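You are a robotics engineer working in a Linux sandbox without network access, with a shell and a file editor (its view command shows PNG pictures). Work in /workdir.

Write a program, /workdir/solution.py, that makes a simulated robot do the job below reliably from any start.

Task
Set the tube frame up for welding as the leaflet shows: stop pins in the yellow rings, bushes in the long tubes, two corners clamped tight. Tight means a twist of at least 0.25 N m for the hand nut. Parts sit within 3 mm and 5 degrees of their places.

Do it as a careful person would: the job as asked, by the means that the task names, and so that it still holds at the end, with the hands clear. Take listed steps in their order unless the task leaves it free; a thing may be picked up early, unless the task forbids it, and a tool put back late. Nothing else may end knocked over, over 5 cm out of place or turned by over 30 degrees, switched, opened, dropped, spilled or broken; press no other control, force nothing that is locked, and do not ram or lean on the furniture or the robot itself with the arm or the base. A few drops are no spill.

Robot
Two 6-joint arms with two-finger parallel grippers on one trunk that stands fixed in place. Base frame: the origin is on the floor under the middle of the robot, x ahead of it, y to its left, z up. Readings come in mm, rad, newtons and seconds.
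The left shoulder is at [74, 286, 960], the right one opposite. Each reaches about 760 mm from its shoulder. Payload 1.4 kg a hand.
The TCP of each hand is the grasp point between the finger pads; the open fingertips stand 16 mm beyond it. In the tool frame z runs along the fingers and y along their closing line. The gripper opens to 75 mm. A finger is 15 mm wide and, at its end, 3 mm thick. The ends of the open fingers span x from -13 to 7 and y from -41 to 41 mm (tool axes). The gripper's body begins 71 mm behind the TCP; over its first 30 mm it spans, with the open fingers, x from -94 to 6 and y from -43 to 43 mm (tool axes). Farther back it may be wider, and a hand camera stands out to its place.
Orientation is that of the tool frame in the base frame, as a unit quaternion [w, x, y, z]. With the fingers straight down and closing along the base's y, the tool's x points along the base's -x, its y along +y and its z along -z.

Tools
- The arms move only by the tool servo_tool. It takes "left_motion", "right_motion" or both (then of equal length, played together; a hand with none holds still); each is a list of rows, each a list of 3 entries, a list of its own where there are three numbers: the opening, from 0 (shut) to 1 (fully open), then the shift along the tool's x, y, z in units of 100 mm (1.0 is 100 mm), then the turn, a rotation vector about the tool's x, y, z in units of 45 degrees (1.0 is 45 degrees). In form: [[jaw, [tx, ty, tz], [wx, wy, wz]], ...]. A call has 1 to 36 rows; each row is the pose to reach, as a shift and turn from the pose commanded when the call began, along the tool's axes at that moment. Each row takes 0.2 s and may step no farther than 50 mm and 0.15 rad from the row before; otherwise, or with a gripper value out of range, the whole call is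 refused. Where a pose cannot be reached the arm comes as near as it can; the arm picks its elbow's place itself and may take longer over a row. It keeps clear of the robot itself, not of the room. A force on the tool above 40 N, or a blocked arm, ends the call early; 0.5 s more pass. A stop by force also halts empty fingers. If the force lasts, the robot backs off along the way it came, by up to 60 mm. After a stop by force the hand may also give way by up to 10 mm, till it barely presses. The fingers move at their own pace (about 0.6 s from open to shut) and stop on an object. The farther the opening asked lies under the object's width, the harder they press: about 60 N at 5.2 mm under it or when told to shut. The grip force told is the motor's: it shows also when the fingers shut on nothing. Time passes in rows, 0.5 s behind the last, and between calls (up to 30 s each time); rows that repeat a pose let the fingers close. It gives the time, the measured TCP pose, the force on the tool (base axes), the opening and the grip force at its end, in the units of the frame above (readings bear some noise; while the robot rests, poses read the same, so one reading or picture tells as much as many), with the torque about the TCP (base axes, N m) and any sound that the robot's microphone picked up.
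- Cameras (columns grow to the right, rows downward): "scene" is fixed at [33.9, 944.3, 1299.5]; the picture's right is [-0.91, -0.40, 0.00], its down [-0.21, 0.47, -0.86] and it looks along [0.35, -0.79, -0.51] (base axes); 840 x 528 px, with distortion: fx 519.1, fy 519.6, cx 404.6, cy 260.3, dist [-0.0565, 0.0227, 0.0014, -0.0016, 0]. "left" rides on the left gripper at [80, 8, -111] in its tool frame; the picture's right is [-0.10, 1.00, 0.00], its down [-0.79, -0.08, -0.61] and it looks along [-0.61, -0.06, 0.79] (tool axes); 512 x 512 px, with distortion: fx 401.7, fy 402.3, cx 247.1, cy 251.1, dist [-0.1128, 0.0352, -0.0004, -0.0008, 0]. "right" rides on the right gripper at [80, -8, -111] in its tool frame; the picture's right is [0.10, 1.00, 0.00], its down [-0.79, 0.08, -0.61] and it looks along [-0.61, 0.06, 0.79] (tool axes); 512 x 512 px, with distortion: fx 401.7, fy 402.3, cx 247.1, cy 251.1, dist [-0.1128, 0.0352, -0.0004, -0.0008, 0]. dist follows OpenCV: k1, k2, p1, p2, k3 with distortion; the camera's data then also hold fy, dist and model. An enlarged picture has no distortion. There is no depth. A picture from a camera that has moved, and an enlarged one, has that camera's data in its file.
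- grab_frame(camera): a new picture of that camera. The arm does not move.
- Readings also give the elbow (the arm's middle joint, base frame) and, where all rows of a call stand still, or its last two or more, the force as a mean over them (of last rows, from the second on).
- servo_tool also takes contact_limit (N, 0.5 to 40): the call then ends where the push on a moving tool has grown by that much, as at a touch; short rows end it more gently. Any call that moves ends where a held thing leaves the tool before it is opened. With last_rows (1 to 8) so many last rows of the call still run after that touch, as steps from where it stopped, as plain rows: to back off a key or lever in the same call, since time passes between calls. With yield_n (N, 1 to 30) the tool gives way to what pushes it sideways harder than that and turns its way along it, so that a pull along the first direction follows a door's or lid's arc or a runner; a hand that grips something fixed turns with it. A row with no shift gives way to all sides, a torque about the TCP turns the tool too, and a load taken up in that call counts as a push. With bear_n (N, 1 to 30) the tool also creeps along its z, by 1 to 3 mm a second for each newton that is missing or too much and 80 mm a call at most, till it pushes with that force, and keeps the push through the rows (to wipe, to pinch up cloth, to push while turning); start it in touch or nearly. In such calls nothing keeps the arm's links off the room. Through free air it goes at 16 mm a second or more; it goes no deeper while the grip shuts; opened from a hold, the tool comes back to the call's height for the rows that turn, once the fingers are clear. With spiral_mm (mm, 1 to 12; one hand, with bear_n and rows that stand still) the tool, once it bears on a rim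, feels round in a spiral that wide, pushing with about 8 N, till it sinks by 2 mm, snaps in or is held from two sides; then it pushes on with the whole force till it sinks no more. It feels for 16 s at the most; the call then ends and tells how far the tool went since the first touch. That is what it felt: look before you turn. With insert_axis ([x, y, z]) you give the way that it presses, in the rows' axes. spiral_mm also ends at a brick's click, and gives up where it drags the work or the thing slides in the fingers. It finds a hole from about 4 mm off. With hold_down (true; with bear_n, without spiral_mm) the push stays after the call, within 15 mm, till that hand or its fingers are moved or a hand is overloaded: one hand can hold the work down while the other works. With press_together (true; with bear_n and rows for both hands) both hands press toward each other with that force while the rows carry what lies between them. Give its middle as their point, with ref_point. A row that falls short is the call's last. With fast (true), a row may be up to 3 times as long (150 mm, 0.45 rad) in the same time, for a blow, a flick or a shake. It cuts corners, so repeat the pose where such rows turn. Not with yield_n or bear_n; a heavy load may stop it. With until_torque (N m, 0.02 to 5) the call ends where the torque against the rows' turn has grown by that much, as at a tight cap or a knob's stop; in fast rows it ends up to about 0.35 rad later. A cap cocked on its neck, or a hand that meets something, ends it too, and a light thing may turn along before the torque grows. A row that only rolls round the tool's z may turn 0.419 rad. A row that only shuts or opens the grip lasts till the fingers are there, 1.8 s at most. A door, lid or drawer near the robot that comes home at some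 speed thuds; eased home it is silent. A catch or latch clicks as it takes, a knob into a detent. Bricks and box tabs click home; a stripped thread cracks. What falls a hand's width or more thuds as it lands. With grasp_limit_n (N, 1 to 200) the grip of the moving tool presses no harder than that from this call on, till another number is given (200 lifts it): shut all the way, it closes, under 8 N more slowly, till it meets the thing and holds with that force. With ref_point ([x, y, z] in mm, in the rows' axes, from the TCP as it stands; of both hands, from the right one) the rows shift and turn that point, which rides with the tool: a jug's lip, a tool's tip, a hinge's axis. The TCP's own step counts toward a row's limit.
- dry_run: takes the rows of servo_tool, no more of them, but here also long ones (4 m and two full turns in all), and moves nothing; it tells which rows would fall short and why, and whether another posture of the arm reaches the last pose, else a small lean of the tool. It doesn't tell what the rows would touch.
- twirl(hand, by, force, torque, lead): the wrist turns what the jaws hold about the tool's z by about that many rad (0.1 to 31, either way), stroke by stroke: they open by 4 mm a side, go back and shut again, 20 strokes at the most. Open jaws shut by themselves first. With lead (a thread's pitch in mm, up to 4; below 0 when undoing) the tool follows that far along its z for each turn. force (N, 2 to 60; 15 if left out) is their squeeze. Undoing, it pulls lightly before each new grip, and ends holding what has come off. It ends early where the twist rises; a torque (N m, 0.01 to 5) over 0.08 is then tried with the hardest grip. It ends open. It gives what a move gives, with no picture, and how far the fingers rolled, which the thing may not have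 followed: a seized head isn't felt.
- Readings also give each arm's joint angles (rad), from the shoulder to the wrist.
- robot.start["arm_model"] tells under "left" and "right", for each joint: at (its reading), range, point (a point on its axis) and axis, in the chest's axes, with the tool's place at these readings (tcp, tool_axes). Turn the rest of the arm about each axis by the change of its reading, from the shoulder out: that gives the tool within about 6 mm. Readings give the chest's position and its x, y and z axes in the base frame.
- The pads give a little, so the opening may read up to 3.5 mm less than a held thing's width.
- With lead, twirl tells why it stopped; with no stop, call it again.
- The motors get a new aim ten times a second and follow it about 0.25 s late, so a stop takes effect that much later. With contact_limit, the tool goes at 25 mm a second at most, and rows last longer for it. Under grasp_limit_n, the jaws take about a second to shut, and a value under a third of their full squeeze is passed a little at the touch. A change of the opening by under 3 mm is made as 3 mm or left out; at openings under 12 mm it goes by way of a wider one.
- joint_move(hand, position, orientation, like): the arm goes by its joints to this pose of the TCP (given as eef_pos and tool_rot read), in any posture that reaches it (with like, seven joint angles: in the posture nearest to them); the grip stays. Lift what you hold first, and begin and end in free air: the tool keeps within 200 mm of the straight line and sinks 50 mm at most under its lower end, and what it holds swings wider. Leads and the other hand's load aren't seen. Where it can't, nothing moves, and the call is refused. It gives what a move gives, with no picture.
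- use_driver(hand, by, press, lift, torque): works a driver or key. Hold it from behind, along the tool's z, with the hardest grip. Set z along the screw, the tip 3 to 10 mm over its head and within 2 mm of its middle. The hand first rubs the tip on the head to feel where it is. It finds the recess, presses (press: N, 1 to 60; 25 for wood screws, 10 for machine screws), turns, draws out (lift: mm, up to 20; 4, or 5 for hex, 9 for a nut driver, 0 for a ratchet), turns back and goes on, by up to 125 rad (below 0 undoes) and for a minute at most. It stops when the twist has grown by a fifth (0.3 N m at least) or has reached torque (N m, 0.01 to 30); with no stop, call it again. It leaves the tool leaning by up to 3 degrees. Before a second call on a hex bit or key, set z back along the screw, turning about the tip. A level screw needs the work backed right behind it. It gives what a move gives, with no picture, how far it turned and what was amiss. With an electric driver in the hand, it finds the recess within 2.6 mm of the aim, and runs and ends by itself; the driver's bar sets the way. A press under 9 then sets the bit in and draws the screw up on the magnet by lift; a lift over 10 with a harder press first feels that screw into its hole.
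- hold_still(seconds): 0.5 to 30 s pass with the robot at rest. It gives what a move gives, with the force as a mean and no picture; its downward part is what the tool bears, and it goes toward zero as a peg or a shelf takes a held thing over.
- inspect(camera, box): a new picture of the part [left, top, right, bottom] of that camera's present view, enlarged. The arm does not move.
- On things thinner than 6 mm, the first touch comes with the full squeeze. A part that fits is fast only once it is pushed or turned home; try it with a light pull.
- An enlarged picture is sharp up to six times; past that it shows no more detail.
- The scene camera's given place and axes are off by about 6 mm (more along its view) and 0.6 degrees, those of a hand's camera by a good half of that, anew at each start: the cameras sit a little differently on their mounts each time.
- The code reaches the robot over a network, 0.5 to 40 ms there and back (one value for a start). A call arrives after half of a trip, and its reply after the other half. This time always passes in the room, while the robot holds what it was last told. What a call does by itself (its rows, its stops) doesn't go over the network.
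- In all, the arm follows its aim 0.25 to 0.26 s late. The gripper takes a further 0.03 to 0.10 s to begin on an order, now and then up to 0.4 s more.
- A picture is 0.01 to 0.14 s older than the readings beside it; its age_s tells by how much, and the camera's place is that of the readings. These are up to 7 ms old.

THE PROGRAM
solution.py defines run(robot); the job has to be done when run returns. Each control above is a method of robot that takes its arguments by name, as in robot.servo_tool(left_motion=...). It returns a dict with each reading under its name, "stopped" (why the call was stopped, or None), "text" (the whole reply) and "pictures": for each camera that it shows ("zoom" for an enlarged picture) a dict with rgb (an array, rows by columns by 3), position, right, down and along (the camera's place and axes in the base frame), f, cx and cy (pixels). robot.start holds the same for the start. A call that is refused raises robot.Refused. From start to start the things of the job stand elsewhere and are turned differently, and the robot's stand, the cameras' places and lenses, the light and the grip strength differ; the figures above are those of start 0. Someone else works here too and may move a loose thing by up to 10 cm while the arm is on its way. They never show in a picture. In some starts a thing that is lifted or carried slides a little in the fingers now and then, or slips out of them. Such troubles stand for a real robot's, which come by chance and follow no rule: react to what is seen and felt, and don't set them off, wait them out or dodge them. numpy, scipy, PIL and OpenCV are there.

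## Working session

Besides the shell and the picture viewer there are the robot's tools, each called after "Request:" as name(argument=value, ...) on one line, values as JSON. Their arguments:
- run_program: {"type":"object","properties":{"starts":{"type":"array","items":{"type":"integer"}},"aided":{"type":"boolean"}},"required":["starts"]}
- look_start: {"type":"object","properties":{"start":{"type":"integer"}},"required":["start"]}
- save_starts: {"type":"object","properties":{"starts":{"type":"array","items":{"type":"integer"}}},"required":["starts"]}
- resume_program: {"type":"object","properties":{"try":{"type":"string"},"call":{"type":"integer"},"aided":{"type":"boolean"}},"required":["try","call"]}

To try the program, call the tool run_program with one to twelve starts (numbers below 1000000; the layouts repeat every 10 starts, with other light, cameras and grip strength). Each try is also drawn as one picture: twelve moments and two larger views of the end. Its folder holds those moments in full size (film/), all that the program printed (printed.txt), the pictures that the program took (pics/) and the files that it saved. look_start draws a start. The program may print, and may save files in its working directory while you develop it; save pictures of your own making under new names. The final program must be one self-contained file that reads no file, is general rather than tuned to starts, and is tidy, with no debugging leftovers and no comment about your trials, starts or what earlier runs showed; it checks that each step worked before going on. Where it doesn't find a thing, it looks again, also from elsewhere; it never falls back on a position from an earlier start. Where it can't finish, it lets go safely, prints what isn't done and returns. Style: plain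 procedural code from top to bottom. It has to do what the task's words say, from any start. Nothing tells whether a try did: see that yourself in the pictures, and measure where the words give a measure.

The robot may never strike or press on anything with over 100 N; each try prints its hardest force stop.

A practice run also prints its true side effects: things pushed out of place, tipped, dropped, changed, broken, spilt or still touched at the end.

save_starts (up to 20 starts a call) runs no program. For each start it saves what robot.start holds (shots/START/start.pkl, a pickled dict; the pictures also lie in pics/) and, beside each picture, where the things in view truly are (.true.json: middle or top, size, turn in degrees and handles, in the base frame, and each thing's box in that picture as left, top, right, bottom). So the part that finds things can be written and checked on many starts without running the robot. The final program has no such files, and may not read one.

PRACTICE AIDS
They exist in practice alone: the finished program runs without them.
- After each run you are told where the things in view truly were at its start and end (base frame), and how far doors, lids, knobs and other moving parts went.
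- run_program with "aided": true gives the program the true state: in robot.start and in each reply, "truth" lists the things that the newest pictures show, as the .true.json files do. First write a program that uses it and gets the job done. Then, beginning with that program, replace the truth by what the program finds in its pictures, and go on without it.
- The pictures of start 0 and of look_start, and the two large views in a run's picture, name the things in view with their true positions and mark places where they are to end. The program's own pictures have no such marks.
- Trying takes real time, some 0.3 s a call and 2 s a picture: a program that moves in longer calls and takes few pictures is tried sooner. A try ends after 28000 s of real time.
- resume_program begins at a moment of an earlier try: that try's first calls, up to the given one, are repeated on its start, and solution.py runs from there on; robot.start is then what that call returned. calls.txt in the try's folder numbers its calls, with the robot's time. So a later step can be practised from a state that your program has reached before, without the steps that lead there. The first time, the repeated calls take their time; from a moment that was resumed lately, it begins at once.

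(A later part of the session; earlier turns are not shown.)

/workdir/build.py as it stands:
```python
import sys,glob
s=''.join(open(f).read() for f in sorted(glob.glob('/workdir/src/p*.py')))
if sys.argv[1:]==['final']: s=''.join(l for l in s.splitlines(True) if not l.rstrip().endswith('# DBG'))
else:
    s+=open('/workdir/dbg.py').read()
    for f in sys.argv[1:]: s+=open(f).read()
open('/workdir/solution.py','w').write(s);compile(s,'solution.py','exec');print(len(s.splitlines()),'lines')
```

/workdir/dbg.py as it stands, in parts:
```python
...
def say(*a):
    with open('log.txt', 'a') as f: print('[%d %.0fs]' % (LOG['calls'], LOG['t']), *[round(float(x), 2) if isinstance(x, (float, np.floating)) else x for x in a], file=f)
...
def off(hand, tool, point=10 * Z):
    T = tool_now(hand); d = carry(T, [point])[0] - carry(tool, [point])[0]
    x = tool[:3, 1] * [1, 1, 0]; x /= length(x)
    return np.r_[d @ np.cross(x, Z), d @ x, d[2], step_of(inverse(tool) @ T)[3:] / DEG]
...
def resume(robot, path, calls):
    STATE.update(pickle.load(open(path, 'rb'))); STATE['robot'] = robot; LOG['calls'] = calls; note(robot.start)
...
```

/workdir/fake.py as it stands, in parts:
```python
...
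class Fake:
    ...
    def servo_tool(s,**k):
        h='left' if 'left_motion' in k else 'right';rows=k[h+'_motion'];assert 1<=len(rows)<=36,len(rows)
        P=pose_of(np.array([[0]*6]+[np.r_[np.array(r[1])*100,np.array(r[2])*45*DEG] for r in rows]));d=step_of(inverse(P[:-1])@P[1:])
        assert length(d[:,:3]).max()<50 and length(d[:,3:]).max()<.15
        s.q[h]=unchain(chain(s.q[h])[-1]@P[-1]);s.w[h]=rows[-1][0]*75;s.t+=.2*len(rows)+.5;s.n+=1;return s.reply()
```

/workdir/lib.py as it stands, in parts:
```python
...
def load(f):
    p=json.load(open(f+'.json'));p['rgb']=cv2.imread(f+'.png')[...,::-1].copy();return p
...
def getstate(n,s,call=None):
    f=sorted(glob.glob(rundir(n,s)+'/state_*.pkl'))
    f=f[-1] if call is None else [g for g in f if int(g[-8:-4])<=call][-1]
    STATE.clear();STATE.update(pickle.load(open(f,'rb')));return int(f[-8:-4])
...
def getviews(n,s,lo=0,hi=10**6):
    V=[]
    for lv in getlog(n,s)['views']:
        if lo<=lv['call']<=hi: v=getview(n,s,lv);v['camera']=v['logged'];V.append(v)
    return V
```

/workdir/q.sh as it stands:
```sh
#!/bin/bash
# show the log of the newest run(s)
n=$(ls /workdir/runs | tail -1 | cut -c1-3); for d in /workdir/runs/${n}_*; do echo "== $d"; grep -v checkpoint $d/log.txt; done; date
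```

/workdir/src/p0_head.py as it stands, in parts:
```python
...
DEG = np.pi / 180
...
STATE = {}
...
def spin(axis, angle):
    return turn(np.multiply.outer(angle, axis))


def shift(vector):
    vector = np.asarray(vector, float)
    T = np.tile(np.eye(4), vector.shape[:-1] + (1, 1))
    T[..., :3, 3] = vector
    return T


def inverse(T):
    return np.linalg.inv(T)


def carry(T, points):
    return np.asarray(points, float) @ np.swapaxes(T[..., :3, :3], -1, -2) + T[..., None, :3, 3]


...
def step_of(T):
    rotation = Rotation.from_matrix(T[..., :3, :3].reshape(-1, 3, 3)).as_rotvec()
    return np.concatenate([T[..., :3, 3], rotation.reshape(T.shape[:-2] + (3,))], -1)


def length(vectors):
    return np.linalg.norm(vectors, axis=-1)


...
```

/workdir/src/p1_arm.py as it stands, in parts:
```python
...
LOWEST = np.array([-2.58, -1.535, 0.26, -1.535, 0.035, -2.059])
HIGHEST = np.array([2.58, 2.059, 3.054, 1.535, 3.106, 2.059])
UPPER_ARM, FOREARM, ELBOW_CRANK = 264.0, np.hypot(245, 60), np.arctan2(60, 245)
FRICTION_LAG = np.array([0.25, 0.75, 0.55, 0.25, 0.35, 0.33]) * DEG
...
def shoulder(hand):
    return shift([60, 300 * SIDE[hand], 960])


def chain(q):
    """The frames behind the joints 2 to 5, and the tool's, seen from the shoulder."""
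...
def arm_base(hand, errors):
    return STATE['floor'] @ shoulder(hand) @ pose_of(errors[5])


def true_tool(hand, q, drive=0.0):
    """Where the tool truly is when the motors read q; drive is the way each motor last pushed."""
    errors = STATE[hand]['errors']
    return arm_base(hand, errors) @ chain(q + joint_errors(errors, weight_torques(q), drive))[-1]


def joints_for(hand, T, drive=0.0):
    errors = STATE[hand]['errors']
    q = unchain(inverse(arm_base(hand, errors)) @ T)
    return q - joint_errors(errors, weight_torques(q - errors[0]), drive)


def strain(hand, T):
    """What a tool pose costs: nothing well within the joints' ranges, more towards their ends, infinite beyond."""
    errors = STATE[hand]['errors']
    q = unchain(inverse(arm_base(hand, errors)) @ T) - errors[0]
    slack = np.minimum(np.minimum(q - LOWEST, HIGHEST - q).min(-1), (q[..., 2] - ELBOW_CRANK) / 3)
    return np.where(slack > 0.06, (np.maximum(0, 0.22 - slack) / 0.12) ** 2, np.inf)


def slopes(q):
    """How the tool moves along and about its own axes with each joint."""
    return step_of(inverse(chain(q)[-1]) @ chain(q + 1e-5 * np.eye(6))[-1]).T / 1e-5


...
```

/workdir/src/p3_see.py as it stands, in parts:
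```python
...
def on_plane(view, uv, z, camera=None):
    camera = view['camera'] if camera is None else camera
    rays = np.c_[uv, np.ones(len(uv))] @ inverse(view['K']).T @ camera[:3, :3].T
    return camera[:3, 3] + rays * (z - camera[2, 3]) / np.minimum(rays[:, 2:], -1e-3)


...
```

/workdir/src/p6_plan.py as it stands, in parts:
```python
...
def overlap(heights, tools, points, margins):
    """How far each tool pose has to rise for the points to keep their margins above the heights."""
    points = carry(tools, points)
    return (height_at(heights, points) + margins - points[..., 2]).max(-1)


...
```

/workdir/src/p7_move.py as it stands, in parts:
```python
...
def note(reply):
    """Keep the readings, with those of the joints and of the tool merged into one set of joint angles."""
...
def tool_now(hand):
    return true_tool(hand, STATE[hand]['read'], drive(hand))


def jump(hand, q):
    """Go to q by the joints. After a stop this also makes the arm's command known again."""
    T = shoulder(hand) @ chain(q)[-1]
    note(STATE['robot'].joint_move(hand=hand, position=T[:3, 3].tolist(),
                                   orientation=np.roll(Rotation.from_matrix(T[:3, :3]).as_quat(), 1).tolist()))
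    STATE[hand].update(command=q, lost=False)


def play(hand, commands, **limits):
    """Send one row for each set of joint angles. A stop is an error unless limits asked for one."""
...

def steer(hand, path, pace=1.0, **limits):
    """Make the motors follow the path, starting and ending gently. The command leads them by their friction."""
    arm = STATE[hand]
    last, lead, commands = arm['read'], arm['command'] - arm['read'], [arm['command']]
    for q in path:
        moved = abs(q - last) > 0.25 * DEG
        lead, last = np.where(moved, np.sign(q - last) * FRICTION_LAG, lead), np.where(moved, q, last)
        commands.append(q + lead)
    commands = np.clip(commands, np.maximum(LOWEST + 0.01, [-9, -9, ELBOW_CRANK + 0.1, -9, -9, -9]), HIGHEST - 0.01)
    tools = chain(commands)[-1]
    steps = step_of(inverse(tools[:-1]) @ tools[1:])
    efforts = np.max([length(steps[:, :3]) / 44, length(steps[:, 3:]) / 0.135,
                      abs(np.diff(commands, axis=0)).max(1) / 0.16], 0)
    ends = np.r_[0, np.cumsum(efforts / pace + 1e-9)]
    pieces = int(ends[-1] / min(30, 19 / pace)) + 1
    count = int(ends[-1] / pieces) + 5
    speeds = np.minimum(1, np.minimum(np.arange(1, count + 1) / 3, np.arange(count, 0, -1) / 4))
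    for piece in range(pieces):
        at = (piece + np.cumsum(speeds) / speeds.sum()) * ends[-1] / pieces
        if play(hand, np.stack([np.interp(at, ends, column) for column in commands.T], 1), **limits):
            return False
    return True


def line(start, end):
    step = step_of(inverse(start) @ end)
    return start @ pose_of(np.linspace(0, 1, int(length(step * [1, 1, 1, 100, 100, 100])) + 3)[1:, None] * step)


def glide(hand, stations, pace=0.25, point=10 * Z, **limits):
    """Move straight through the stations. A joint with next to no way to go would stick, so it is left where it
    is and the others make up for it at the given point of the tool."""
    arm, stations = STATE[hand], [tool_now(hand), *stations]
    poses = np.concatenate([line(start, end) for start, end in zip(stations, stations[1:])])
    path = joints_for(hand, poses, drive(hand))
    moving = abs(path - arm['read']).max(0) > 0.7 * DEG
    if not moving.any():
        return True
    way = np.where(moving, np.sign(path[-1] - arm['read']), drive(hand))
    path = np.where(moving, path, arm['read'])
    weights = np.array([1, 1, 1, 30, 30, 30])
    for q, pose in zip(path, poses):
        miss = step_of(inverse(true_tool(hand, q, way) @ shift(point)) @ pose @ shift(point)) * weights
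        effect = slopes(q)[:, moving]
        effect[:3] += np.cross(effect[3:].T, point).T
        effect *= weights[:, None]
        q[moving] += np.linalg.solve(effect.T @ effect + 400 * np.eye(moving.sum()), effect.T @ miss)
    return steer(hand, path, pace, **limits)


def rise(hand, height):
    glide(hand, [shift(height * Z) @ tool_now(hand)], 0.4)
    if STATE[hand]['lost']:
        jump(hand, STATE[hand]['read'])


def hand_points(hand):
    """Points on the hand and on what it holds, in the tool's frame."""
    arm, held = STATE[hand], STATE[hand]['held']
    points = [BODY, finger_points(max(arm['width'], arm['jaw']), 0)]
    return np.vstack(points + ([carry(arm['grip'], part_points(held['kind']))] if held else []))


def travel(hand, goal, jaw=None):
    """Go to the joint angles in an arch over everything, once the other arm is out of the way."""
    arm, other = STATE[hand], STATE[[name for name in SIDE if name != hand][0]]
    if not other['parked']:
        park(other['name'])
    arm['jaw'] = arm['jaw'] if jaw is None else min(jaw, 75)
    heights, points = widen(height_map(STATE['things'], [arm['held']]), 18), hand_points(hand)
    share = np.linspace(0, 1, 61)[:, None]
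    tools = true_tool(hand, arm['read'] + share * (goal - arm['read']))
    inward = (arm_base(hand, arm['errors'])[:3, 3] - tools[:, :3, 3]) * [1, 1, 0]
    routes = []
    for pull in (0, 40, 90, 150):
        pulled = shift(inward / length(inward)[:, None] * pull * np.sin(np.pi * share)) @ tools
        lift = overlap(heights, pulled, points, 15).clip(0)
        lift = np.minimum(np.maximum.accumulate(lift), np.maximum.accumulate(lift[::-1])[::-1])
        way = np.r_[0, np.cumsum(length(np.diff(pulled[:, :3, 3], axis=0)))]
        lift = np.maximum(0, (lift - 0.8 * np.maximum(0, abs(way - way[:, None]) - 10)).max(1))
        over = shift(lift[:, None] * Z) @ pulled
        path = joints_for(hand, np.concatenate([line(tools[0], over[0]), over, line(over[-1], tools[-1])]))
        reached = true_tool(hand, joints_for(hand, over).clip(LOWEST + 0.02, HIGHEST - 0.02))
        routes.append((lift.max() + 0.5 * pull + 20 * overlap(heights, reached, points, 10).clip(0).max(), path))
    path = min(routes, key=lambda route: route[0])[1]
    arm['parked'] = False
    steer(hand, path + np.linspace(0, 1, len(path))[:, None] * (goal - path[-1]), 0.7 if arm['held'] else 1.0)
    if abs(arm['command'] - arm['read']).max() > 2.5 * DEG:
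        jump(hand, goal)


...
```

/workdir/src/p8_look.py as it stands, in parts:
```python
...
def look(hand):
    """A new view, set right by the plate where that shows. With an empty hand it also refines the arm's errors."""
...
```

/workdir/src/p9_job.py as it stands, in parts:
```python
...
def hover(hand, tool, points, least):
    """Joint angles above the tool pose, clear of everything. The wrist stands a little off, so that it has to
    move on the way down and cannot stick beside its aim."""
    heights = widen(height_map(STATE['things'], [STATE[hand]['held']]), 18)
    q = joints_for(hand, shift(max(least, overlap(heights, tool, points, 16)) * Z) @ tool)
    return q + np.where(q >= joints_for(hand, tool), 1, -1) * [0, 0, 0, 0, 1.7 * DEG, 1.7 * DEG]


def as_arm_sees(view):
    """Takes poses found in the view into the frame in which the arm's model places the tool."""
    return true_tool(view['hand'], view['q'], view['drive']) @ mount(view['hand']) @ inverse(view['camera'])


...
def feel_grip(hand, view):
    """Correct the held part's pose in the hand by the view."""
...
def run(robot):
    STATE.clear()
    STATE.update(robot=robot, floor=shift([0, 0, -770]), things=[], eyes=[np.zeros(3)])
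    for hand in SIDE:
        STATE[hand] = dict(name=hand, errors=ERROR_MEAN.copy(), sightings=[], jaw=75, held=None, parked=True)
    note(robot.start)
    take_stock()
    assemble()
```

```bash
cd /workdir; python3 - <<'E'
from lib import *
getstate(10,1);B=getviews(10,1)[0];A=getviews(9,1)[-1];F=inverse(STATE['floor'])
for z in (70,80,90,100,110):
    print(z,[carry(F,on_plane(v,np.array([p])/.8,z))[0] for v,p in((A,(110,30)),(B,(230,143)))])
print(carry(F,[B['camera'][:3,3]]))
E
python3 - <<'E'
import re
s=open('/workdir/src/p7_move.py').read()
a=s.index('def steer');b=s.index('def line')
s=s[:a]+'''def steer(hand, path, pace=1.0, **limits):
    """Make the motors follow the path, starting and ending gently. The command leads each of them by what it
    lately lagged in that direction. Gives the way in which each joint moved last."""
    arm = STATE[hand]
    last, way, commands = arm['read'], np.zeros(6), [arm['command']]
    for q in path:
        moved = abs(q - last) > 0.25 * DEG
        way, last = np.where(moved, np.sign(q - last), way), np.where(moved, q, last)
        commands.append(q + np.select([way > 0, way < 0], arm['leads'], arm['command'] - arm['read']))
    commands = np.clip(commands, np.maximum(LOWEST + 0.01, [-9, -9, ELBOW_CRANK + 0.1, -9, -9, -9]), HIGHEST - 0.01)
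    tools = chain(commands)[-1]
    steps = step_of(inverse(tools[:-1]) @ tools[1:])
    efforts = np.max([length(steps[:, :3]) / 44, length(steps[:, 3:]) / 0.135,
                      abs(np.diff(commands, axis=0)).max(1) / 0.16], 0)
    ends = np.r_[0, np.cumsum(efforts / pace + 1e-9)]
    pieces = int(ends[-1] / min(30, 19 / pace)) + 1
    count = int(ends[-1] / pieces) + 4
    speeds = np.minimum(1, np.minimum(np.arange(1, count + 1) / 2, np.arange(count, 0, -1) / 4))
    for piece in range(pieces):
        at = (piece + np.cumsum(speeds) / speeds.sum()) * ends[-1] / pieces
        if play(hand, np.stack([np.interp(at, ends, column) for column in commands.T], 1), **limits):
            break
    return way


def learn_leads(hand, way, share, spill):
    """After a move through free air, take up a share of the lag that was not foreseen; spill is the share that
    goes to the other direction, as after a change of place or load."""
    arm = STATE[hand]
    news = np.select([way > 0, way < 0], arm['command'] - arm['read'] - arm['leads']).clip(-2 * DEG, 2 * DEG)
    arm['leads'] = arm['leads'] + news * np.where([way > 0, way < 0], share, spill)
    middle, half = arm['leads'].mean(0), np.clip(-np.diff(arm['leads'], axis=0)[0] / 2, 0.5 * FRICTION_LAG, 1.5 * FRICTION_LAG)
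    arm['leads'] = np.where([way < 0, way > 0], arm['leads'][::-1] + [2 * half, -2 * half], arm['leads'])


'''+s[b:]
s=s.replace('''    middle, half = arm['leads'].mean(0), np.clip(-np.diff(arm['leads'], axis=0)[0] / 2, 0.5 * FRICTION_LAG, 1.5 * FRICTION_LAG)
''','''    half = np.clip((arm['leads'][0] - arm['leads'][1]) / 2, 0.5 * FRICTION_LAG, 1.5 * FRICTION_LAG)
''')
s=s.replace('''    if not moving.any():
        return True
''','''    if not moving.any():
        return np.zeros(6)
''')
s=s.replace('''    glide(hand, [shift(height * Z) @ tool_now(hand)], 0.4)
    if STATE[hand]['lost']:
        jump(hand, STATE[hand]['read'])
''','''    way = glide(hand, [shift(height * Z) @ tool_now(hand)], 0.4)
    if STATE[hand]['lost']:
        jump(hand, STATE[hand]['read'])
    elif height > 25:
        learn_leads(hand, way, 0.6, 0.5)
''')
s=s.replace("for pull in (0, 40, 90, 150):","for pull in (0, -50, 40, 90, 150):")
s=s.replace("""routes.append((lift.max() + 0.5 * pull + 20 * overlap(heights, reached, points, 10).clip(0).max(), path))""",
"""faults = overlap(heights, reached, points, 10).clip(0) + crowding(hand, reached)
        routes.append((lift.max() + 0.5 * abs(pull) + 20 * faults.max(), path))""")
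s=s.replace('''    steer(hand, path + np.linspace(0, 1, len(path))[:, None] * (goal - path[-1]), 0.7 if arm['held'] else 1.0)
    if abs(arm['command'] - arm['read']).max() > 2.5 * DEG:
        jump(hand, goal)
''','''    way = steer(hand, path + np.linspace(0, 1, len(path))[:, None] * (goal - path[-1]), 0.7 if arm['held'] else 1.0)
    if abs(arm['command'] - arm['read']).max() > 5 * DEG:
        jump(hand, goal)
    else:
        learn_leads(hand, way, 0.5, 0.4)
''')
open('/workdir/src/p7_move.py','w').write(s)
s=open('/workdir/src/p1_arm.py').read()
s=s.replace('''def strain(hand, T):''','''def crowding(hand, T):
    """By how much the hand's camera comes too near to the arm's own shoulder."""
    camera = T[..., :3, 3] + T[..., :3, :3] @ [95, 0, -125]
    return np.maximum(0, 100 - length(camera[..., :2] - arm_base(hand, STATE[hand]['errors'])[:2, 3]))


def strain(hand, T):''').replace("np.where(slack > 0.06, (","np.where((slack > 0.06) & (crowding(hand, T) == 0), (")
open('/workdir/src/p1_arm.py','w').write(s)
s=open('/workdir/src/p9_job.py').read()
s=s.replace("jaw=75, held=None, parked=True)","jaw=75, held=None, parked=True,\n                           leads=np.outer([1, -1], FRICTION_LAG))")
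s=s.replace('''def as_arm_sees''','''def aim(hand, gate, point, tolerance):
    """Come down to the gate pose until the readings put the point there: each try teaches the next its lags."""
    arm = STATE[hand]
    above = joints_for(hand, shift(22 * Z) @ gate)
    above += np.sign(arm['read'] - joints_for(hand, gate)) * [0, 0, 0, 0, 1.7 * DEG, 1.7 * DEG]
    for attempt in range(6):
        learn_leads(hand, glide(hand, [gate], 0.3, point), 0.75, 0)
        miss = carry(tool_now(hand), [point])[0] - carry(gate, [point])[0]
        miss[:2] -= miss[2] * swing(hand, point)[:2] / swing(hand, point)[2]
        say('aim', off(hand, gate, point), length(miss[:2]), (arm['command'] - arm['read']) / DEG)  # DBG
        if length(miss[:2]) < tolerance * (1 + attempt / 6) and abs(miss[2]) < 3 or attempt == 5:
            return
        steer(hand, np.linspace(arm['read'], np.r_[arm['read'][0], above[1:]], 12)[1:], 0.5)


def swing(hand, point):
    """How the point of the tool moves with the shoulder's second joint, per rad."""
    effect = slopes(STATE[hand]['read'])[:, 1]
    return tool_now(hand)[:3, :3] @ (effect[:3] + np.cross(effect[3:], point))


def as_arm_sees''')
open('/workdir/src/p9_job.py','w').write(s)
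E
cat > r.py <<'E'
def _run(robot):
    resume(robot, '/workdir/runs/011_start1/state_0105.pkl', 105)
    h = 'right'; a = STATE[h]; a['leads'] = np.outer([1, -1], FRICTION_LAG)
    for hole, yaw in (((-50, -50), .2), ((100, 50), .4)):
      left = shift([*hole, 1.5]) @ spin(Z, yaw)
      for k, (dx, dy, how) in enumerate(((0, 0, 'own'), (0, 0, 'own'), (3, 0, 'own'), (0, 3, 'own'), (-3, 0, 'spiral'), (0, 3, 'spiral'))):
        travel(h, hover(h, left @ inverse(a['grip']), hand_points(h), 40))
        view = look(h); feel_grip(h, view)
        tool = shift([dx, dy, 0]) @ as_arm_sees(view) @ left @ inverse(a['grip']); foot = carry(a['grip'], [-20.5 * Z])[0]
        s = swing(h, foot); mouth = shift(19 * Z) @ tool
        aim(h, shift(4 * s / s[2]) @ mouth, foot, 0.8)
        s = swing(h, foot); gap = off(h, mouth, foot)[2]
        play(h, a['command'] + np.linspace(0, 1, 6)[1:, None] * (gap + 7) / -s[2] * np.eye(6)[1])
        say('DIP', dx, dy, off(h, mouth, foot), (a['command'] - a['read']) / DEG)
        if off(h, mouth, foot)[2] > -3.5:
            if how == 'own':
                t = np.linspace(0, 1, 34); r = 2 + 6 * t; d = np.c_[r * np.cos(t * 4.2 * 6.283), r * np.sin(t * 4.2 * 6.283), 0 * t]
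                d = np.vstack([d, d[-1] / 2, 0 * d[-1]]); T = true_tool(h, a['read'])
                J = slopes(a['read']); J[:3] += np.cross(J[3:].T, foot).T; J = T[:3, :3] @ J[:3]; use = [1, 3, 4]
                dq = np.zeros((36, 6)); dq[:, use] = d @ np.linalg.inv(J[:, use]).T
                play(h, a['command'] + dq)
            else:
                down = (tool_now(h)[:3, :3].T @ -Z).tolist()
                r = robot.servo_tool(right_motion=[[0, [0, 0, 0], [0, 0, 0]]] * 3, bear_n=6, spiral_mm=5, insert_axis=down); note(r)
                say(r['stopped'], [l for l in r['text'].split('\n') if not l.startswith(('left_', 'right_', 'chest'))]); a.update(command=a['read'], lost=True)
            say('SEARCH', how, off(h, mouth, foot), (a['command'] - a['read']) / DEG)
        rise(h, 45)
E
cd /workdir; python3 build.py r.py
```

```text
70 [array([ 171.5 , -329.73,  840.  ]), array([ 166.39, -347.26,  840.  ])]
80 [array([ 173.97, -327.91,  850.  ]), array([ 162.01, -348.05,  850.  ])]
90 [array([ 176.43, -326.09,  860.  ]), array([ 157.64, -348.84,  860.  ])]
100 [array([ 178.9 , -324.27,  870.  ]), array([ 153.26, -349.62,  870.  ])]
110 [array([ 181.36, -322.45,  880.  ]), array([ 148.89, -350.41,  880.  ])]
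[[ 131.   -353.64  920.89]]
1430 lines
```

Request:
resume_program(try="011_start1", call=105)

```text
start 1: the program ran to its end; ended at 392 s after 124 calls; force stops 0; side effects: none; picture: runs/013_start1/film.png
truly, at the start (base frame, mm): stop pin middle [541.0, -132.0, 760.0], turned -175.0 degrees; stop pin middle [216.0, -325.0, 760.0], turned -23.0 degrees; stop pin middle [246.0, -605.0, 760.0], turned -60.0 degrees; stop pin middle [360.0, -516.0, 760.0], turned 117.0 degrees; stop pin middle [393.0, -661.0, 760.0], turned -72.0 degrees; stop pin middle [545.0, -694.0, 760.0], turned -104.0 degrees; stop pin middle [310.0, -542.0, 760.0], turned -137.0 degrees; stop pin middle [397.0, -530.0, 752.0], turned 111.0 degrees; long tube middle [414.0, 91.0, 752.0], turned 180.0 degrees; long tube middle [380.0, 20.0, 752.0], turned -5.0 degrees; short tube middle [440.0, 313.0, 752.0], turned -137.0 degrees; short tube middle [500.0, 167.0, 752.0], turned -21.0 degrees; bronze bush middle [597.0, -565.0, 759.0], turned -21.0 degrees; clamp bar middle [435.0, -753.0, 747.0], turned -110.0 degrees; thick washer middle [337.0, -719.0, 744.0], turned -161.0 degrees; bronze bush middle [301.0, -397.0, 759.0], turned -28.0 degrees
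truly, at the end (base frame, mm): stop pin middle [541.0, -132.0, 760.0], turned -175.0 degrees; stop pin middle [213.0, -344.0, 752.0], turned -9.0 degrees; stop pin middle [246.0, -605.0, 760.0], turned -60.0 degrees; stop pin middle [360.0, -516.0, 760.0], turned 117.0 degrees; stop pin middle [393.0, -661.0, 760.0], turned -72.0 degrees; stop pin middle [545.0, -694.0, 760.0], turned -104.0 degrees; stop pin middle [310.0, -542.0, 760.0], turned -137.0 degrees; stop pin middle [397.0, -530.0, 752.0], turned 111.0 degrees; long tube middle [414.0, 91.0, 752.0], turned 180.0 degrees; long tube middle [380.0, 20.0, 752.0], turned -5.0 degrees; short tube middle [440.0, 313.0, 752.0], turned -137.0 degrees; short tube middle [500.0, 167.0, 752.0], turned -21.0 degrees; bronze bush middle [597.0, -565.0, 759.0], turned -21.0 degrees; clamp bar middle [435.0, -753.0, 747.0], turned -110.0 degrees; thick washer middle [337.0, -719.0, 744.0], turned -161.0 degrees; bronze bush middle [301.0, -397.0, 759.0], turned -28.0 degrees
```

```bash
cd /workdir; ./q.sh | grep -v sight | sed 's/np.float64//'
```

```text
== /workdir/runs/013_start1
[107 195s] grip -0.06 (0.011624321428261815, (0.7254901960784313)) [ 2.98  0.71  1.43 -0.04  1.43 -0.  ]
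[108 197s] aim [-2.35  1.49 -1.31  0.29  0.55 -0.38] 2.07 [-0.06  0.51  0.37 -0.39 -0.65  0.32]
[110 201s] aim [-1.81  0.57 -1.7   0.11  0.27 -0.29] 0.85 [ 0.09  0.41  0.1  -0.17 -0.31  0.53]
[111 202s] DIP 0 0 [-5.63  0.19 -8.37  0.11  2.1   0.22] [ 0.15  0.37 -0.18  0.25 -0.35  0.16]
[114 206s] grip -0.04 (0.0061577186214197424, (0.7450980392156863)) [ 0.82  0.38  0.45 -0.    0.25  0.  ]
[115 208s] aim [-0.64 -0.8   1.19  0.36  0.17  0.3 ] 1.65 [-0.12  0.48  0.55 -0.82 -0.45  0.17]
[117 211s] aim [ 0.11  0.37 -1.17 -0.14 -0.29 -0.17] 0.97 [-0.1   0.57  0.08 -0.11 -0.35  0.38]
[119 215s] aim [ 1.5   0.85  0.4  -0.13 -0.24 -0.08] 1.49 [-0.14  0.57  0.32 -0.17 -0.59  0.24]
[121 218s] aim [ 0.54  0.67  0.88 -0.05  0.2   0.04] 0.68 [-0.15  0.39  0.74 -0.69 -0.56  0.13]
[122 220s] DIP 0 0 [-5.84  2.21 -8.   -0.52  2.3   0.18] [-0.14  0.8  -0.07  0.08 -0.14  0.06]
[125 223s] grip -0.0 (0.023259167696032767, (0.7450980392156863)) [ 0.62  0.87  0.3  -0.03 -0.19  0.  ]
[126 225s] aim [-1.3   1.41 -0.67  0.08 -0.19 -0.53] 1.64 [ 0.    0.21  0.23 -0.5  -0.42  0.4 ]
[128 228s] aim [ 0.71  0.45  0.06  0.36 -0.4  -0.28] 0.8 [ 0.02  0.55  0.1  -0.03 -0.35  0.41]
[129 230s] DIP 3 0 [-4.69  0.67 -7.53  0.32  1.86  0.03] [ 0.02  0.62 -0.15  0.16 -0.36  0.14]
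[132 234s] grip 0.0 (0.022989703390887944, (0.7647058823529411)) [ 1.55 -0.32  0.6   0.01  1.03 -0.01]
[133 236s] aim [-0.28  0.35  0.57 -0.72  0.16  0.37] 0.76 [ 0.04  0.48  0.54 -0.62 -0.35  0.27]
[134 237s] DIP 0 3 [-6.8   1.61 -8.54 -0.95  2.58  0.32] [-0.01  0.51  0.05 -0.15 -0.17  0.27]
[137 241s] grip 0.01 (0.022664030363995707, (0.7647058823529411)) [-0.15  0.28 -0.11 -0.01 -0.02  0.  ]
[138 243s] aim [-1.43  0.2  -0.44  0.13  0.25 -0.28] 1.14 [-0.03  0.39  0.31 -0.47 -0.51  0.35]
[140 246s] aim [ 0.88  1.29  0.17 -0.51 -0.23  0.18] 1.5 [ 0.12  0.48  0.3  -0.27 -0.27  0.17]
[142 249s] aim [ 0.81 -1.21 -0.28 -0.06 -0.16  0.06] 1.57 [ 0.21  0.43  0.31 -0.13 -0.14  0.44]
[144 253s] aim [-0.5   0.98  0.55 -0.38  0.04 -0.01] 1.33 [ 0.08  0.57  0.26 -0.31 -0.16  0.37]
[146 256s] aim [ 0.95 -2.46 -0.59  0.36  0.05  0.2 ] 2.82 [ 0.19  0.24  0.54 -0.29 -0.37  0.45]
[148 260s] aim [-0.13  0.63 -0.16 -0.25  0.11 -0.04] 0.63 [ 0.07  0.22  0.55 -0.39 -0.16  0.48]
[149 261s] DIP -3 0 [-5.31  1.94 -6.55 -0.32  2.17  0.21] [-0.01  0.58  0.19 -0.13 -0.13  0.11]
[152 265s] grip 0.03 (0.025566689862597088, (0.7843137254901961)) [ 0.17  0.41  0.27  0.02 -0.22  0.  ]
[153 267s] aim [ 0.36  1.1   0.64 -0.55 -0.02 -0.05] 1.11 [ 0.04  0.62  0.24 -0.21 -0.26  0.49]
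[155 270s] aim [-1.58  0.01 -0.56 -0.71  0.22  0.31] 1.19 [ 0.25  0.53  0.34 -0.3  -0.14  0.5 ]
[157 274s] aim [-0.42 -0.16  0.4  -0.25  0.24  0.11] 0.71 [ 0.07  0.43  0.6  -0.66 -0.37  0.47]
[158 275s] DIP 0 3 [-6.78  0.92 -8.6  -0.58  2.46  0.37] [ 0.08  0.61 -0.08  0.01 -0.1   0.28]
[161 281s] grip 0.01 (0.006214865069029214, (0.7647058823529411)) [-0.24  0.63  0.09  0.03 -0.3   0.01]
[162 283s] aim [ 0.78  1.39  0.92  0.2  -0.37 -0.08] 1.47 [ 0.06  0.83  0.3  -0.14 -0.55  0.27]
[164 286s] aim [-1.53  1.13 -1.21  0.06  0.19 -0.4 ] 1.5 [ 0.08  0.88 -0.15 -0.04 -0.43  0.54]
[166 290s] aim [ 2.97  2.17  3.6  -0.11 -0.93 -0.18] 2.73 [ 0.07 -0.89  0.48 -0.17 -0.22  0.43]
[168 293s] aim [-2.28  0.1  -2.7   0.24  0.39 -0.07] 1.15 [ 0.13  0.83 -0.3   0.07 -0.28  0.43]
[169 295s] DIP 0 0 [-4.75  1.04 -7.37  0.1   1.54  0.01] [ 0.09  0.84 -0.42  0.09 -0.21  0.3 ]
[172 298s] grip 0.02 (0.07324615698649058, (0.7450980392156863)) [-2.27  1.19 -0.65 -0.03 -0.7   0.03]
[173 300s] aim [-1.15  1.3  -1.18  0.95  0.17 -0.4 ] 1.43 [-0.04  0.91 -0.32  0.12 -0.51  0.34]
[175 304s] aim [ 1.29  1.72  0.72  0.55  0.1  -0.48] 2.01 [ 0.    0.42  0.86 -0.57 -0.56  0.41]
[177 307s] aim [ 2.3   0.94  4.16  0.58 -0.85 -0.32] 1.24 [ 0.06 -0.79  0.32 -0.06 -0.2   0.43]
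[179 311s] aim [-0.36  0.82  0.85  0.64  0.23 -0.61] 1.1 [ 0.03  0.39  0.81 -0.62 -0.27  0.68]
[180 312s] DIP 0 0 [-6.02  1.04 -9.55  0.41  2.15 -0.13] [ 0.07  0.32  0.29 -0.45 -0.17  0.31]
[183 316s] grip 0.01 (-0.026608950651477198, (0.6938775510204082)) [-1.24  0.46 -0.6  -0.05 -0.73  0.01]
[184 318s] aim [ 2.01  0.91  3.38  0.61 -0.5   0.13] 1.21 [ 0.03  0.53 -0.09 -0.14 -0.19  0.2 ]
[186 321s] aim [ 0.79  0.19  5.62  0.8  -0.81 -0.6 ] 1.46 [ 0.01 -0.27  0.43 -0.43 -0.35  0.57]
[188 324s] aim [ 1.51  1.76  1.64  0.75 -0.48 -0.47] 2.0 [-0.07  0.19  0.88 -0.53 -0.37  0.49]
[190 328s] aim [-2.41 -1.65 -1.96  0.96  0.35  0.08] 2.35 [ 0.1   0.65 -0.09 -0.13 -0.23  0.34]
[192 332s] aim [ 2.22  0.19  2.59  0.51 -0.19 -0.39] 1.23 [ 0.06  0.32  1.31 -0.87 -0.36  0.53]
[193 333s] DIP 3 0 [-2.9   0.56 -8.29  0.25  1.17 -0.03] [ 0.1   1.31 -0.79  0.53 -0.19  0.27]
[196 337s] grip -0.03 (-0.03253693405102004, (0.7)) [ 0.03  0.19 -0.13  0.    0.14  0.  ]
[197 339s] aim [-2.53 -0.4  -1.64 -0.73  0.14  0.33] 1.91 [ 0.26  0.82 -0.08 -0.2  -0.19  0.46]
[199 342s] aim [ 3.29  0.97  7.71 -0.33 -1.14 -0.04] 1.22 [ 0.04 -0.74  1.05 -0.92 -0.26  0.48]
[201 346s] aim [-1.23  1.26 -4.61 -0.41  0.12 -0.03] 1.33 [ 0.04  0.69 -0.18  0.07 -0.26  0.48]
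[203 350s] aim [ 1.28  1.83  0.89 -0.53 -0.16 -0.06] 2.07 [ 0.03  0.57  0.56 -0.37 -0.51  0.44]
[205 353s] aim [ 0.44  2.98 -0.32 -0.32 -0.02 -0.12] 3.02 [-0.08  0.51  0.54 -0.31 -0.25  0.33]
[207 357s] aim [ 0.87 -0.8   1.7  -0.28 -0.35  0.17] 0.77 [ 0.15  0.89  0.29 -0.11 -0.34  0.38]
[208 358s] DIP 0 3 [ -4.62   2.21 -10.05  -0.49   1.84   0.08] [-0.01  0.41  0.41 -0.32 -0.25  0.21]
[211 362s] grip -0.02 (-0.0041996371493779406, (0.7)) [ 1.52  0.07  0.63  0.02  0.78 -0.01]
[212 364s] aim [-0.08 -0.17  2.3   0.19 -0.08 -0.1 ] 1.02 [-0.02 -0.64  0.62 -0.53 -0.35  0.46]
[214 367s] aim [-3.01  0.8  -4.69  0.24  0.85  0.04] 1.22 [-0.08  0.22  0.54 -0.65 -0.44  0.25]
[216 371s] aim [ 0.21 -0.3   0.76 -0.22 -0.23  0.11] 0.29 [ 0.08  0.7   0.15 -0.3  -0.5   0.29]
[217 373s] DIP -3 0 [-3.82  0.92 -9.11 -0.69  1.41  0.29] [ 0.1   0.57 -0.11 -0.09 -0.14  0.19]
[220 376s] grip -0.01 (-0.002001422075015865, (0.7)) [-0.52  0.22 -0.22 -0.   -0.21  0.  ]
[221 378s] aim [-0.52  1.25  0.54 -0.46  0.08  0.16] 1.46 [ 0.    0.94  0.01 -0.22 -0.54  0.15]
[223 382s] aim [ 2.77  0.48  8.89 -0.21 -1.09 -0.24] 0.98 [-0.01 -0.68  1.24 -0.89 -0.44  0.41]
[225 385s] aim [-2.33  0.75 -4.96 -0.29  0.62  0.15] 0.65 [-0.01  0.34  0.78 -0.59 -0.45  0.23]
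[227 388s] aim [ 0.3   0.82  0.52 -0.72 -0.14 -0.08] 0.84 [ 0.07  0.59  0.75 -0.54 -0.23  0.48]
[228 390s] DIP 0 3 [-2.52  2.42 -8.99 -0.78  1.07  0.03] [-0.02  0.79 -0.02  0.22 -0.24  0.23]
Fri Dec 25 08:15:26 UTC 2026
```

```bash
cd /workdir; ls; wc -l src/*.py; cat src/p0*.py src/p1*.py
```

```text
build.py
dbg.py
exp_head.py
fake.py
fit3.py
kin.py
lib.py
mont.py
old
pics
q.sh
r.py
runs
shots
solution.py
src
st0.pkl
st1.pkl
st1b.pkl
start0
t10.py
t11.py
t12.py
t13.py
t20.py
t21.py
t22.py
t23.py
t24.py
t25.py
t26.py
t3.py
t4.py
t5.py
t6.py
t7.py
t8.py
t9.py
vis0.py
   63 src/p0_head.py
  104 src/p1_arm.py
   79 src/p2_shapes.py
  208 src/p3_see.py
  120 src/p4_fit.py
  148 src/p5_search.py
  152 src/p6_plan.py
  170 src/p7_move.py
  142 src/p8_look.py
  174 src/p9_job.py
 1360 total
"""Set a tube frame up for welding on a hole plate, with two soft arms and their hand cameras.

Lengths are in mm, angles in rad unless they are named degrees, poses are 4 x 4 matrices.
The world frame lies in the middle of the plate's top, x away from the robot, y along the plate.
"""
import itertools

import cv2
import numpy as np
from scipy.optimize import least_squares
from scipy.spatial.transform import Rotation

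DEG = np.pi / 180
X, Y, Z = np.eye(3)
STATE = {}


# ---------------------------------------------------------------- poses

def turn(vector):
    vector = np.asarray(vector, float)
    T = np.tile(np.eye(4), vector.shape[:-1] + (1, 1))
    T[..., :3, :3] = Rotation.from_rotvec(vector.reshape(-1, 3)).as_matrix().reshape(vector.shape + (3,))
    return T


def spin(axis, angle):
    return turn(np.multiply.outer(angle, axis))


def shift(vector):
    vector = np.asarray(vector, float)
    T = np.tile(np.eye(4), vector.shape[:-1] + (1, 1))
    T[..., :3, 3] = vector
    return T


def inverse(T):
    return np.linalg.inv(T)


def carry(T, points):
    return np.asarray(points, float) @ np.swapaxes(T[..., :3, :3], -1, -2) + T[..., None, :3, 3]


def pose_of(step):
    return shift(step[..., :3]) @ turn(step[..., 3:])


def step_of(T):
    rotation = Rotation.from_matrix(T[..., :3, :3].reshape(-1, 3, 3)).as_rotvec()
    return np.concatenate([T[..., :3, 3], rotation.reshape(T.shape[:-2] + (3,))], -1)


def length(vectors):
    return np.linalg.norm(vectors, axis=-1)


def downward(place, yaw, lean=0.0):
    """Tool pose with the fingers down, leaning towards the direction yaw, the camera behind them."""
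    return shift(place) @ spin(Z, yaw) @ spin(Y, np.pi - lean)


# ---------------------------------------------------------------- the arm's model

SIDE = {'left': 1, 'right': -1}
LOWEST = np.array([-2.58, -1.535, 0.26, -1.535, 0.035, -2.059])
HIGHEST = np.array([2.58, 2.059, 3.054, 1.535, 3.106, 2.059])
UPPER_ARM, FOREARM, ELBOW_CRANK = 264.0, np.hypot(245, 60), np.arctan2(60, 245)
FRICTION_LAG = np.array([0.25, 0.75, 0.55, 0.25, 0.35, 0.33]) * DEG
MOUNT = {'left': pose_of(np.array([80, 8, -111, -0.4962, -0.5473, 1.6018])),
         'right': pose_of(np.array([80, -8, -111, -0.5333, -0.4835, 1.4155]))}
# Rows: joint offsets, sag per N m, play along the drive, play under weight, camera mount, shoulder.
ERROR_MEAN = np.array([[0, .8, 0, 1.4, 0, 0], [0, .05, -.02, .44, .11, 0], [-.18, -.05, -.02, -.02, -.05, -.02],
                       [0, 0, 0, .1, .16, 0], [0, 0, 0, 0, 0, 0], [0, 0, 0, 0, -.9, 0]]) * DEG
ERROR_SPREAD = np.array([[.01, .8, .8, 3, 1.5, 4], [0, .05, .05, .25, .2, 0], [.08, .06, .05, .05, .05, .05],
                         [0, 0, 0, .15, .15, 0], [2.2 / DEG, 2.2 / DEG, 4.5 / DEG, .3, .3, .3], [30 / DEG] * 3 + [.3, .35, 8]]) * DEG


def shoulder(hand):
    return shift([60, 300 * SIDE[hand], 960])


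def chain(q):
    """The frames behind the joints 2 to 5, and the tool's, seen from the shoulder."""
    upper = spin(Z, q[..., 0]) @ shift([20, 0, 0]) @ spin(Y, q[..., 1])
    fore = upper @ shift([0, 0, UPPER_ARM]) @ spin(Y, q[..., 2] - np.pi / 2)
    pitch = fore @ shift([245, 0, 60]) @ spin(Y, q[..., 3] - np.pi / 2)
    wrist = pitch @ shift([0, 0, -74]) @ spin(X, np.pi / 2 - q[..., 4])
    return upper, fore, pitch, wrist, wrist @ spin(Z, -q[..., 5]) @ spin(Y, np.pi) @ shift([44, 0, 166.3])


def unchain(T):
    """Joint angles for tool poses seen from the shoulder; beyond reach the elbow comes out straight."""
    x, y, z = T[..., :3, 0], T[..., :3, 1], T[..., :3, 2]
    wrist = T[..., :3, 3] - 44 * x - 166.3 * z
    q1 = np.arctan2(wrist[..., 1], wrist[..., 0])
    c, s = np.cos(q1), np.sin(q1)
    pitch = np.arctan2(z[..., 0] * c + z[..., 1] * s, -z[..., 2])
    q5 = np.arccos(np.clip(z[..., 1] * c - z[..., 0] * s, -1, 1))
    axis = np.stack([np.cos(pitch) * c, np.cos(pitch) * s, np.sin(pitch)], -1)
    q6 = np.arctan2((y * axis).sum(-1), -(x * axis).sum(-1))
    out, up = length(wrist[..., :2]) - 20 - 74 * np.sin(pitch), wrist[..., 2] + 74 * np.cos(pitch)
    bend = np.arccos(np.clip((out ** 2 + up ** 2 - UPPER_ARM ** 2 - FOREARM ** 2) / (2 * UPPER_ARM * FOREARM), -1, 1))
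    q2 = np.arctan2(out, up) - np.arctan2(FOREARM * np.sin(bend), UPPER_ARM + FOREARM * np.cos(bend))
    q3 = bend + ELBOW_CRANK
    return np.stack([q1, q2, q3, np.pi - pitch - q2 - q3, q5, q6], -1)


def weight_torques(q):
    """What the arm's own weight puts on each joint, less its usual value, in N m."""
    frames = chain(q)
    a, b, c, d, _ = (T[..., :3, 3] for T in frames)
    masses = [(1, (a + b) / 2, 1.0), (2, b, 0.5), (2, (b + c) / 2, 0.7), (3, c, 0.4), (4, d, 0.4),
              (4, d + 70 * frames[4][..., :3, 2], 0.7)]
    torques = np.zeros(q.shape) - [0, 10, 4.7, 0, 0, 0]
    for joint, T in enumerate(frames[:4], 1):
        axis = T[..., :3, 1] if joint < 4 else -T[..., :3, 0]
        for link, middle, kg in masses:
            if link >= joint:
                torques[..., joint] += (np.cross(middle - T[..., :3, 3], -9.81e-3 * kg * Z) * axis).sum(-1)
    return torques


def joint_errors(errors, torques, drive):
    return errors[0] + errors[1] * torques + errors[2] * drive + errors[3] * np.tanh(torques / 0.1)


def arm_base(hand, errors):
    return STATE['floor'] @ shoulder(hand) @ pose_of(errors[5])


def true_tool(hand, q, drive=0.0):
    """Where the tool truly is when the motors read q; drive is the way each motor last pushed."""
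    errors = STATE[hand]['errors']
    return arm_base(hand, errors) @ chain(q + joint_errors(errors, weight_torques(q), drive))[-1]


def joints_for(hand, T, drive=0.0):
    errors = STATE[hand]['errors']
    q = unchain(inverse(arm_base(hand, errors)) @ T)
    return q - joint_errors(errors, weight_torques(q - errors[0]), drive)


def crowding(hand, T):
    """By how much the hand's camera comes too near to the arm's own shoulder."""
    camera = T[..., :3, 3] + T[..., :3, :3] @ [95, 0, -125]
    return np.maximum(0, 100 - length(camera[..., :2] - arm_base(hand, STATE[hand]['errors'])[:2, 3]))


def strain(hand, T):
    """What a tool pose costs: nothing well within the joints' ranges, more towards their ends, infinite beyond."""
    errors = STATE[hand]['errors']
    q = unchain(inverse(arm_base(hand, errors)) @ T) - errors[0]
    slack = np.minimum(np.minimum(q - LOWEST, HIGHEST - q).min(-1), (q[..., 2] - ELBOW_CRANK) / 3)
    return np.where((slack > 0.06) & (crowding(hand, T) == 0), (np.maximum(0, 0.22 - slack) / 0.12) ** 2, np.inf)


def slopes(q):
    """How the tool moves along and about its own axes with each joint."""
    return step_of(inverse(chain(q)[-1]) @ chain(q + 1e-5 * np.eye(6))[-1]).T / 1e-5


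def mount(hand):
    return MOUNT[hand] @ pose_of(STATE[hand]['errors'][4])
```

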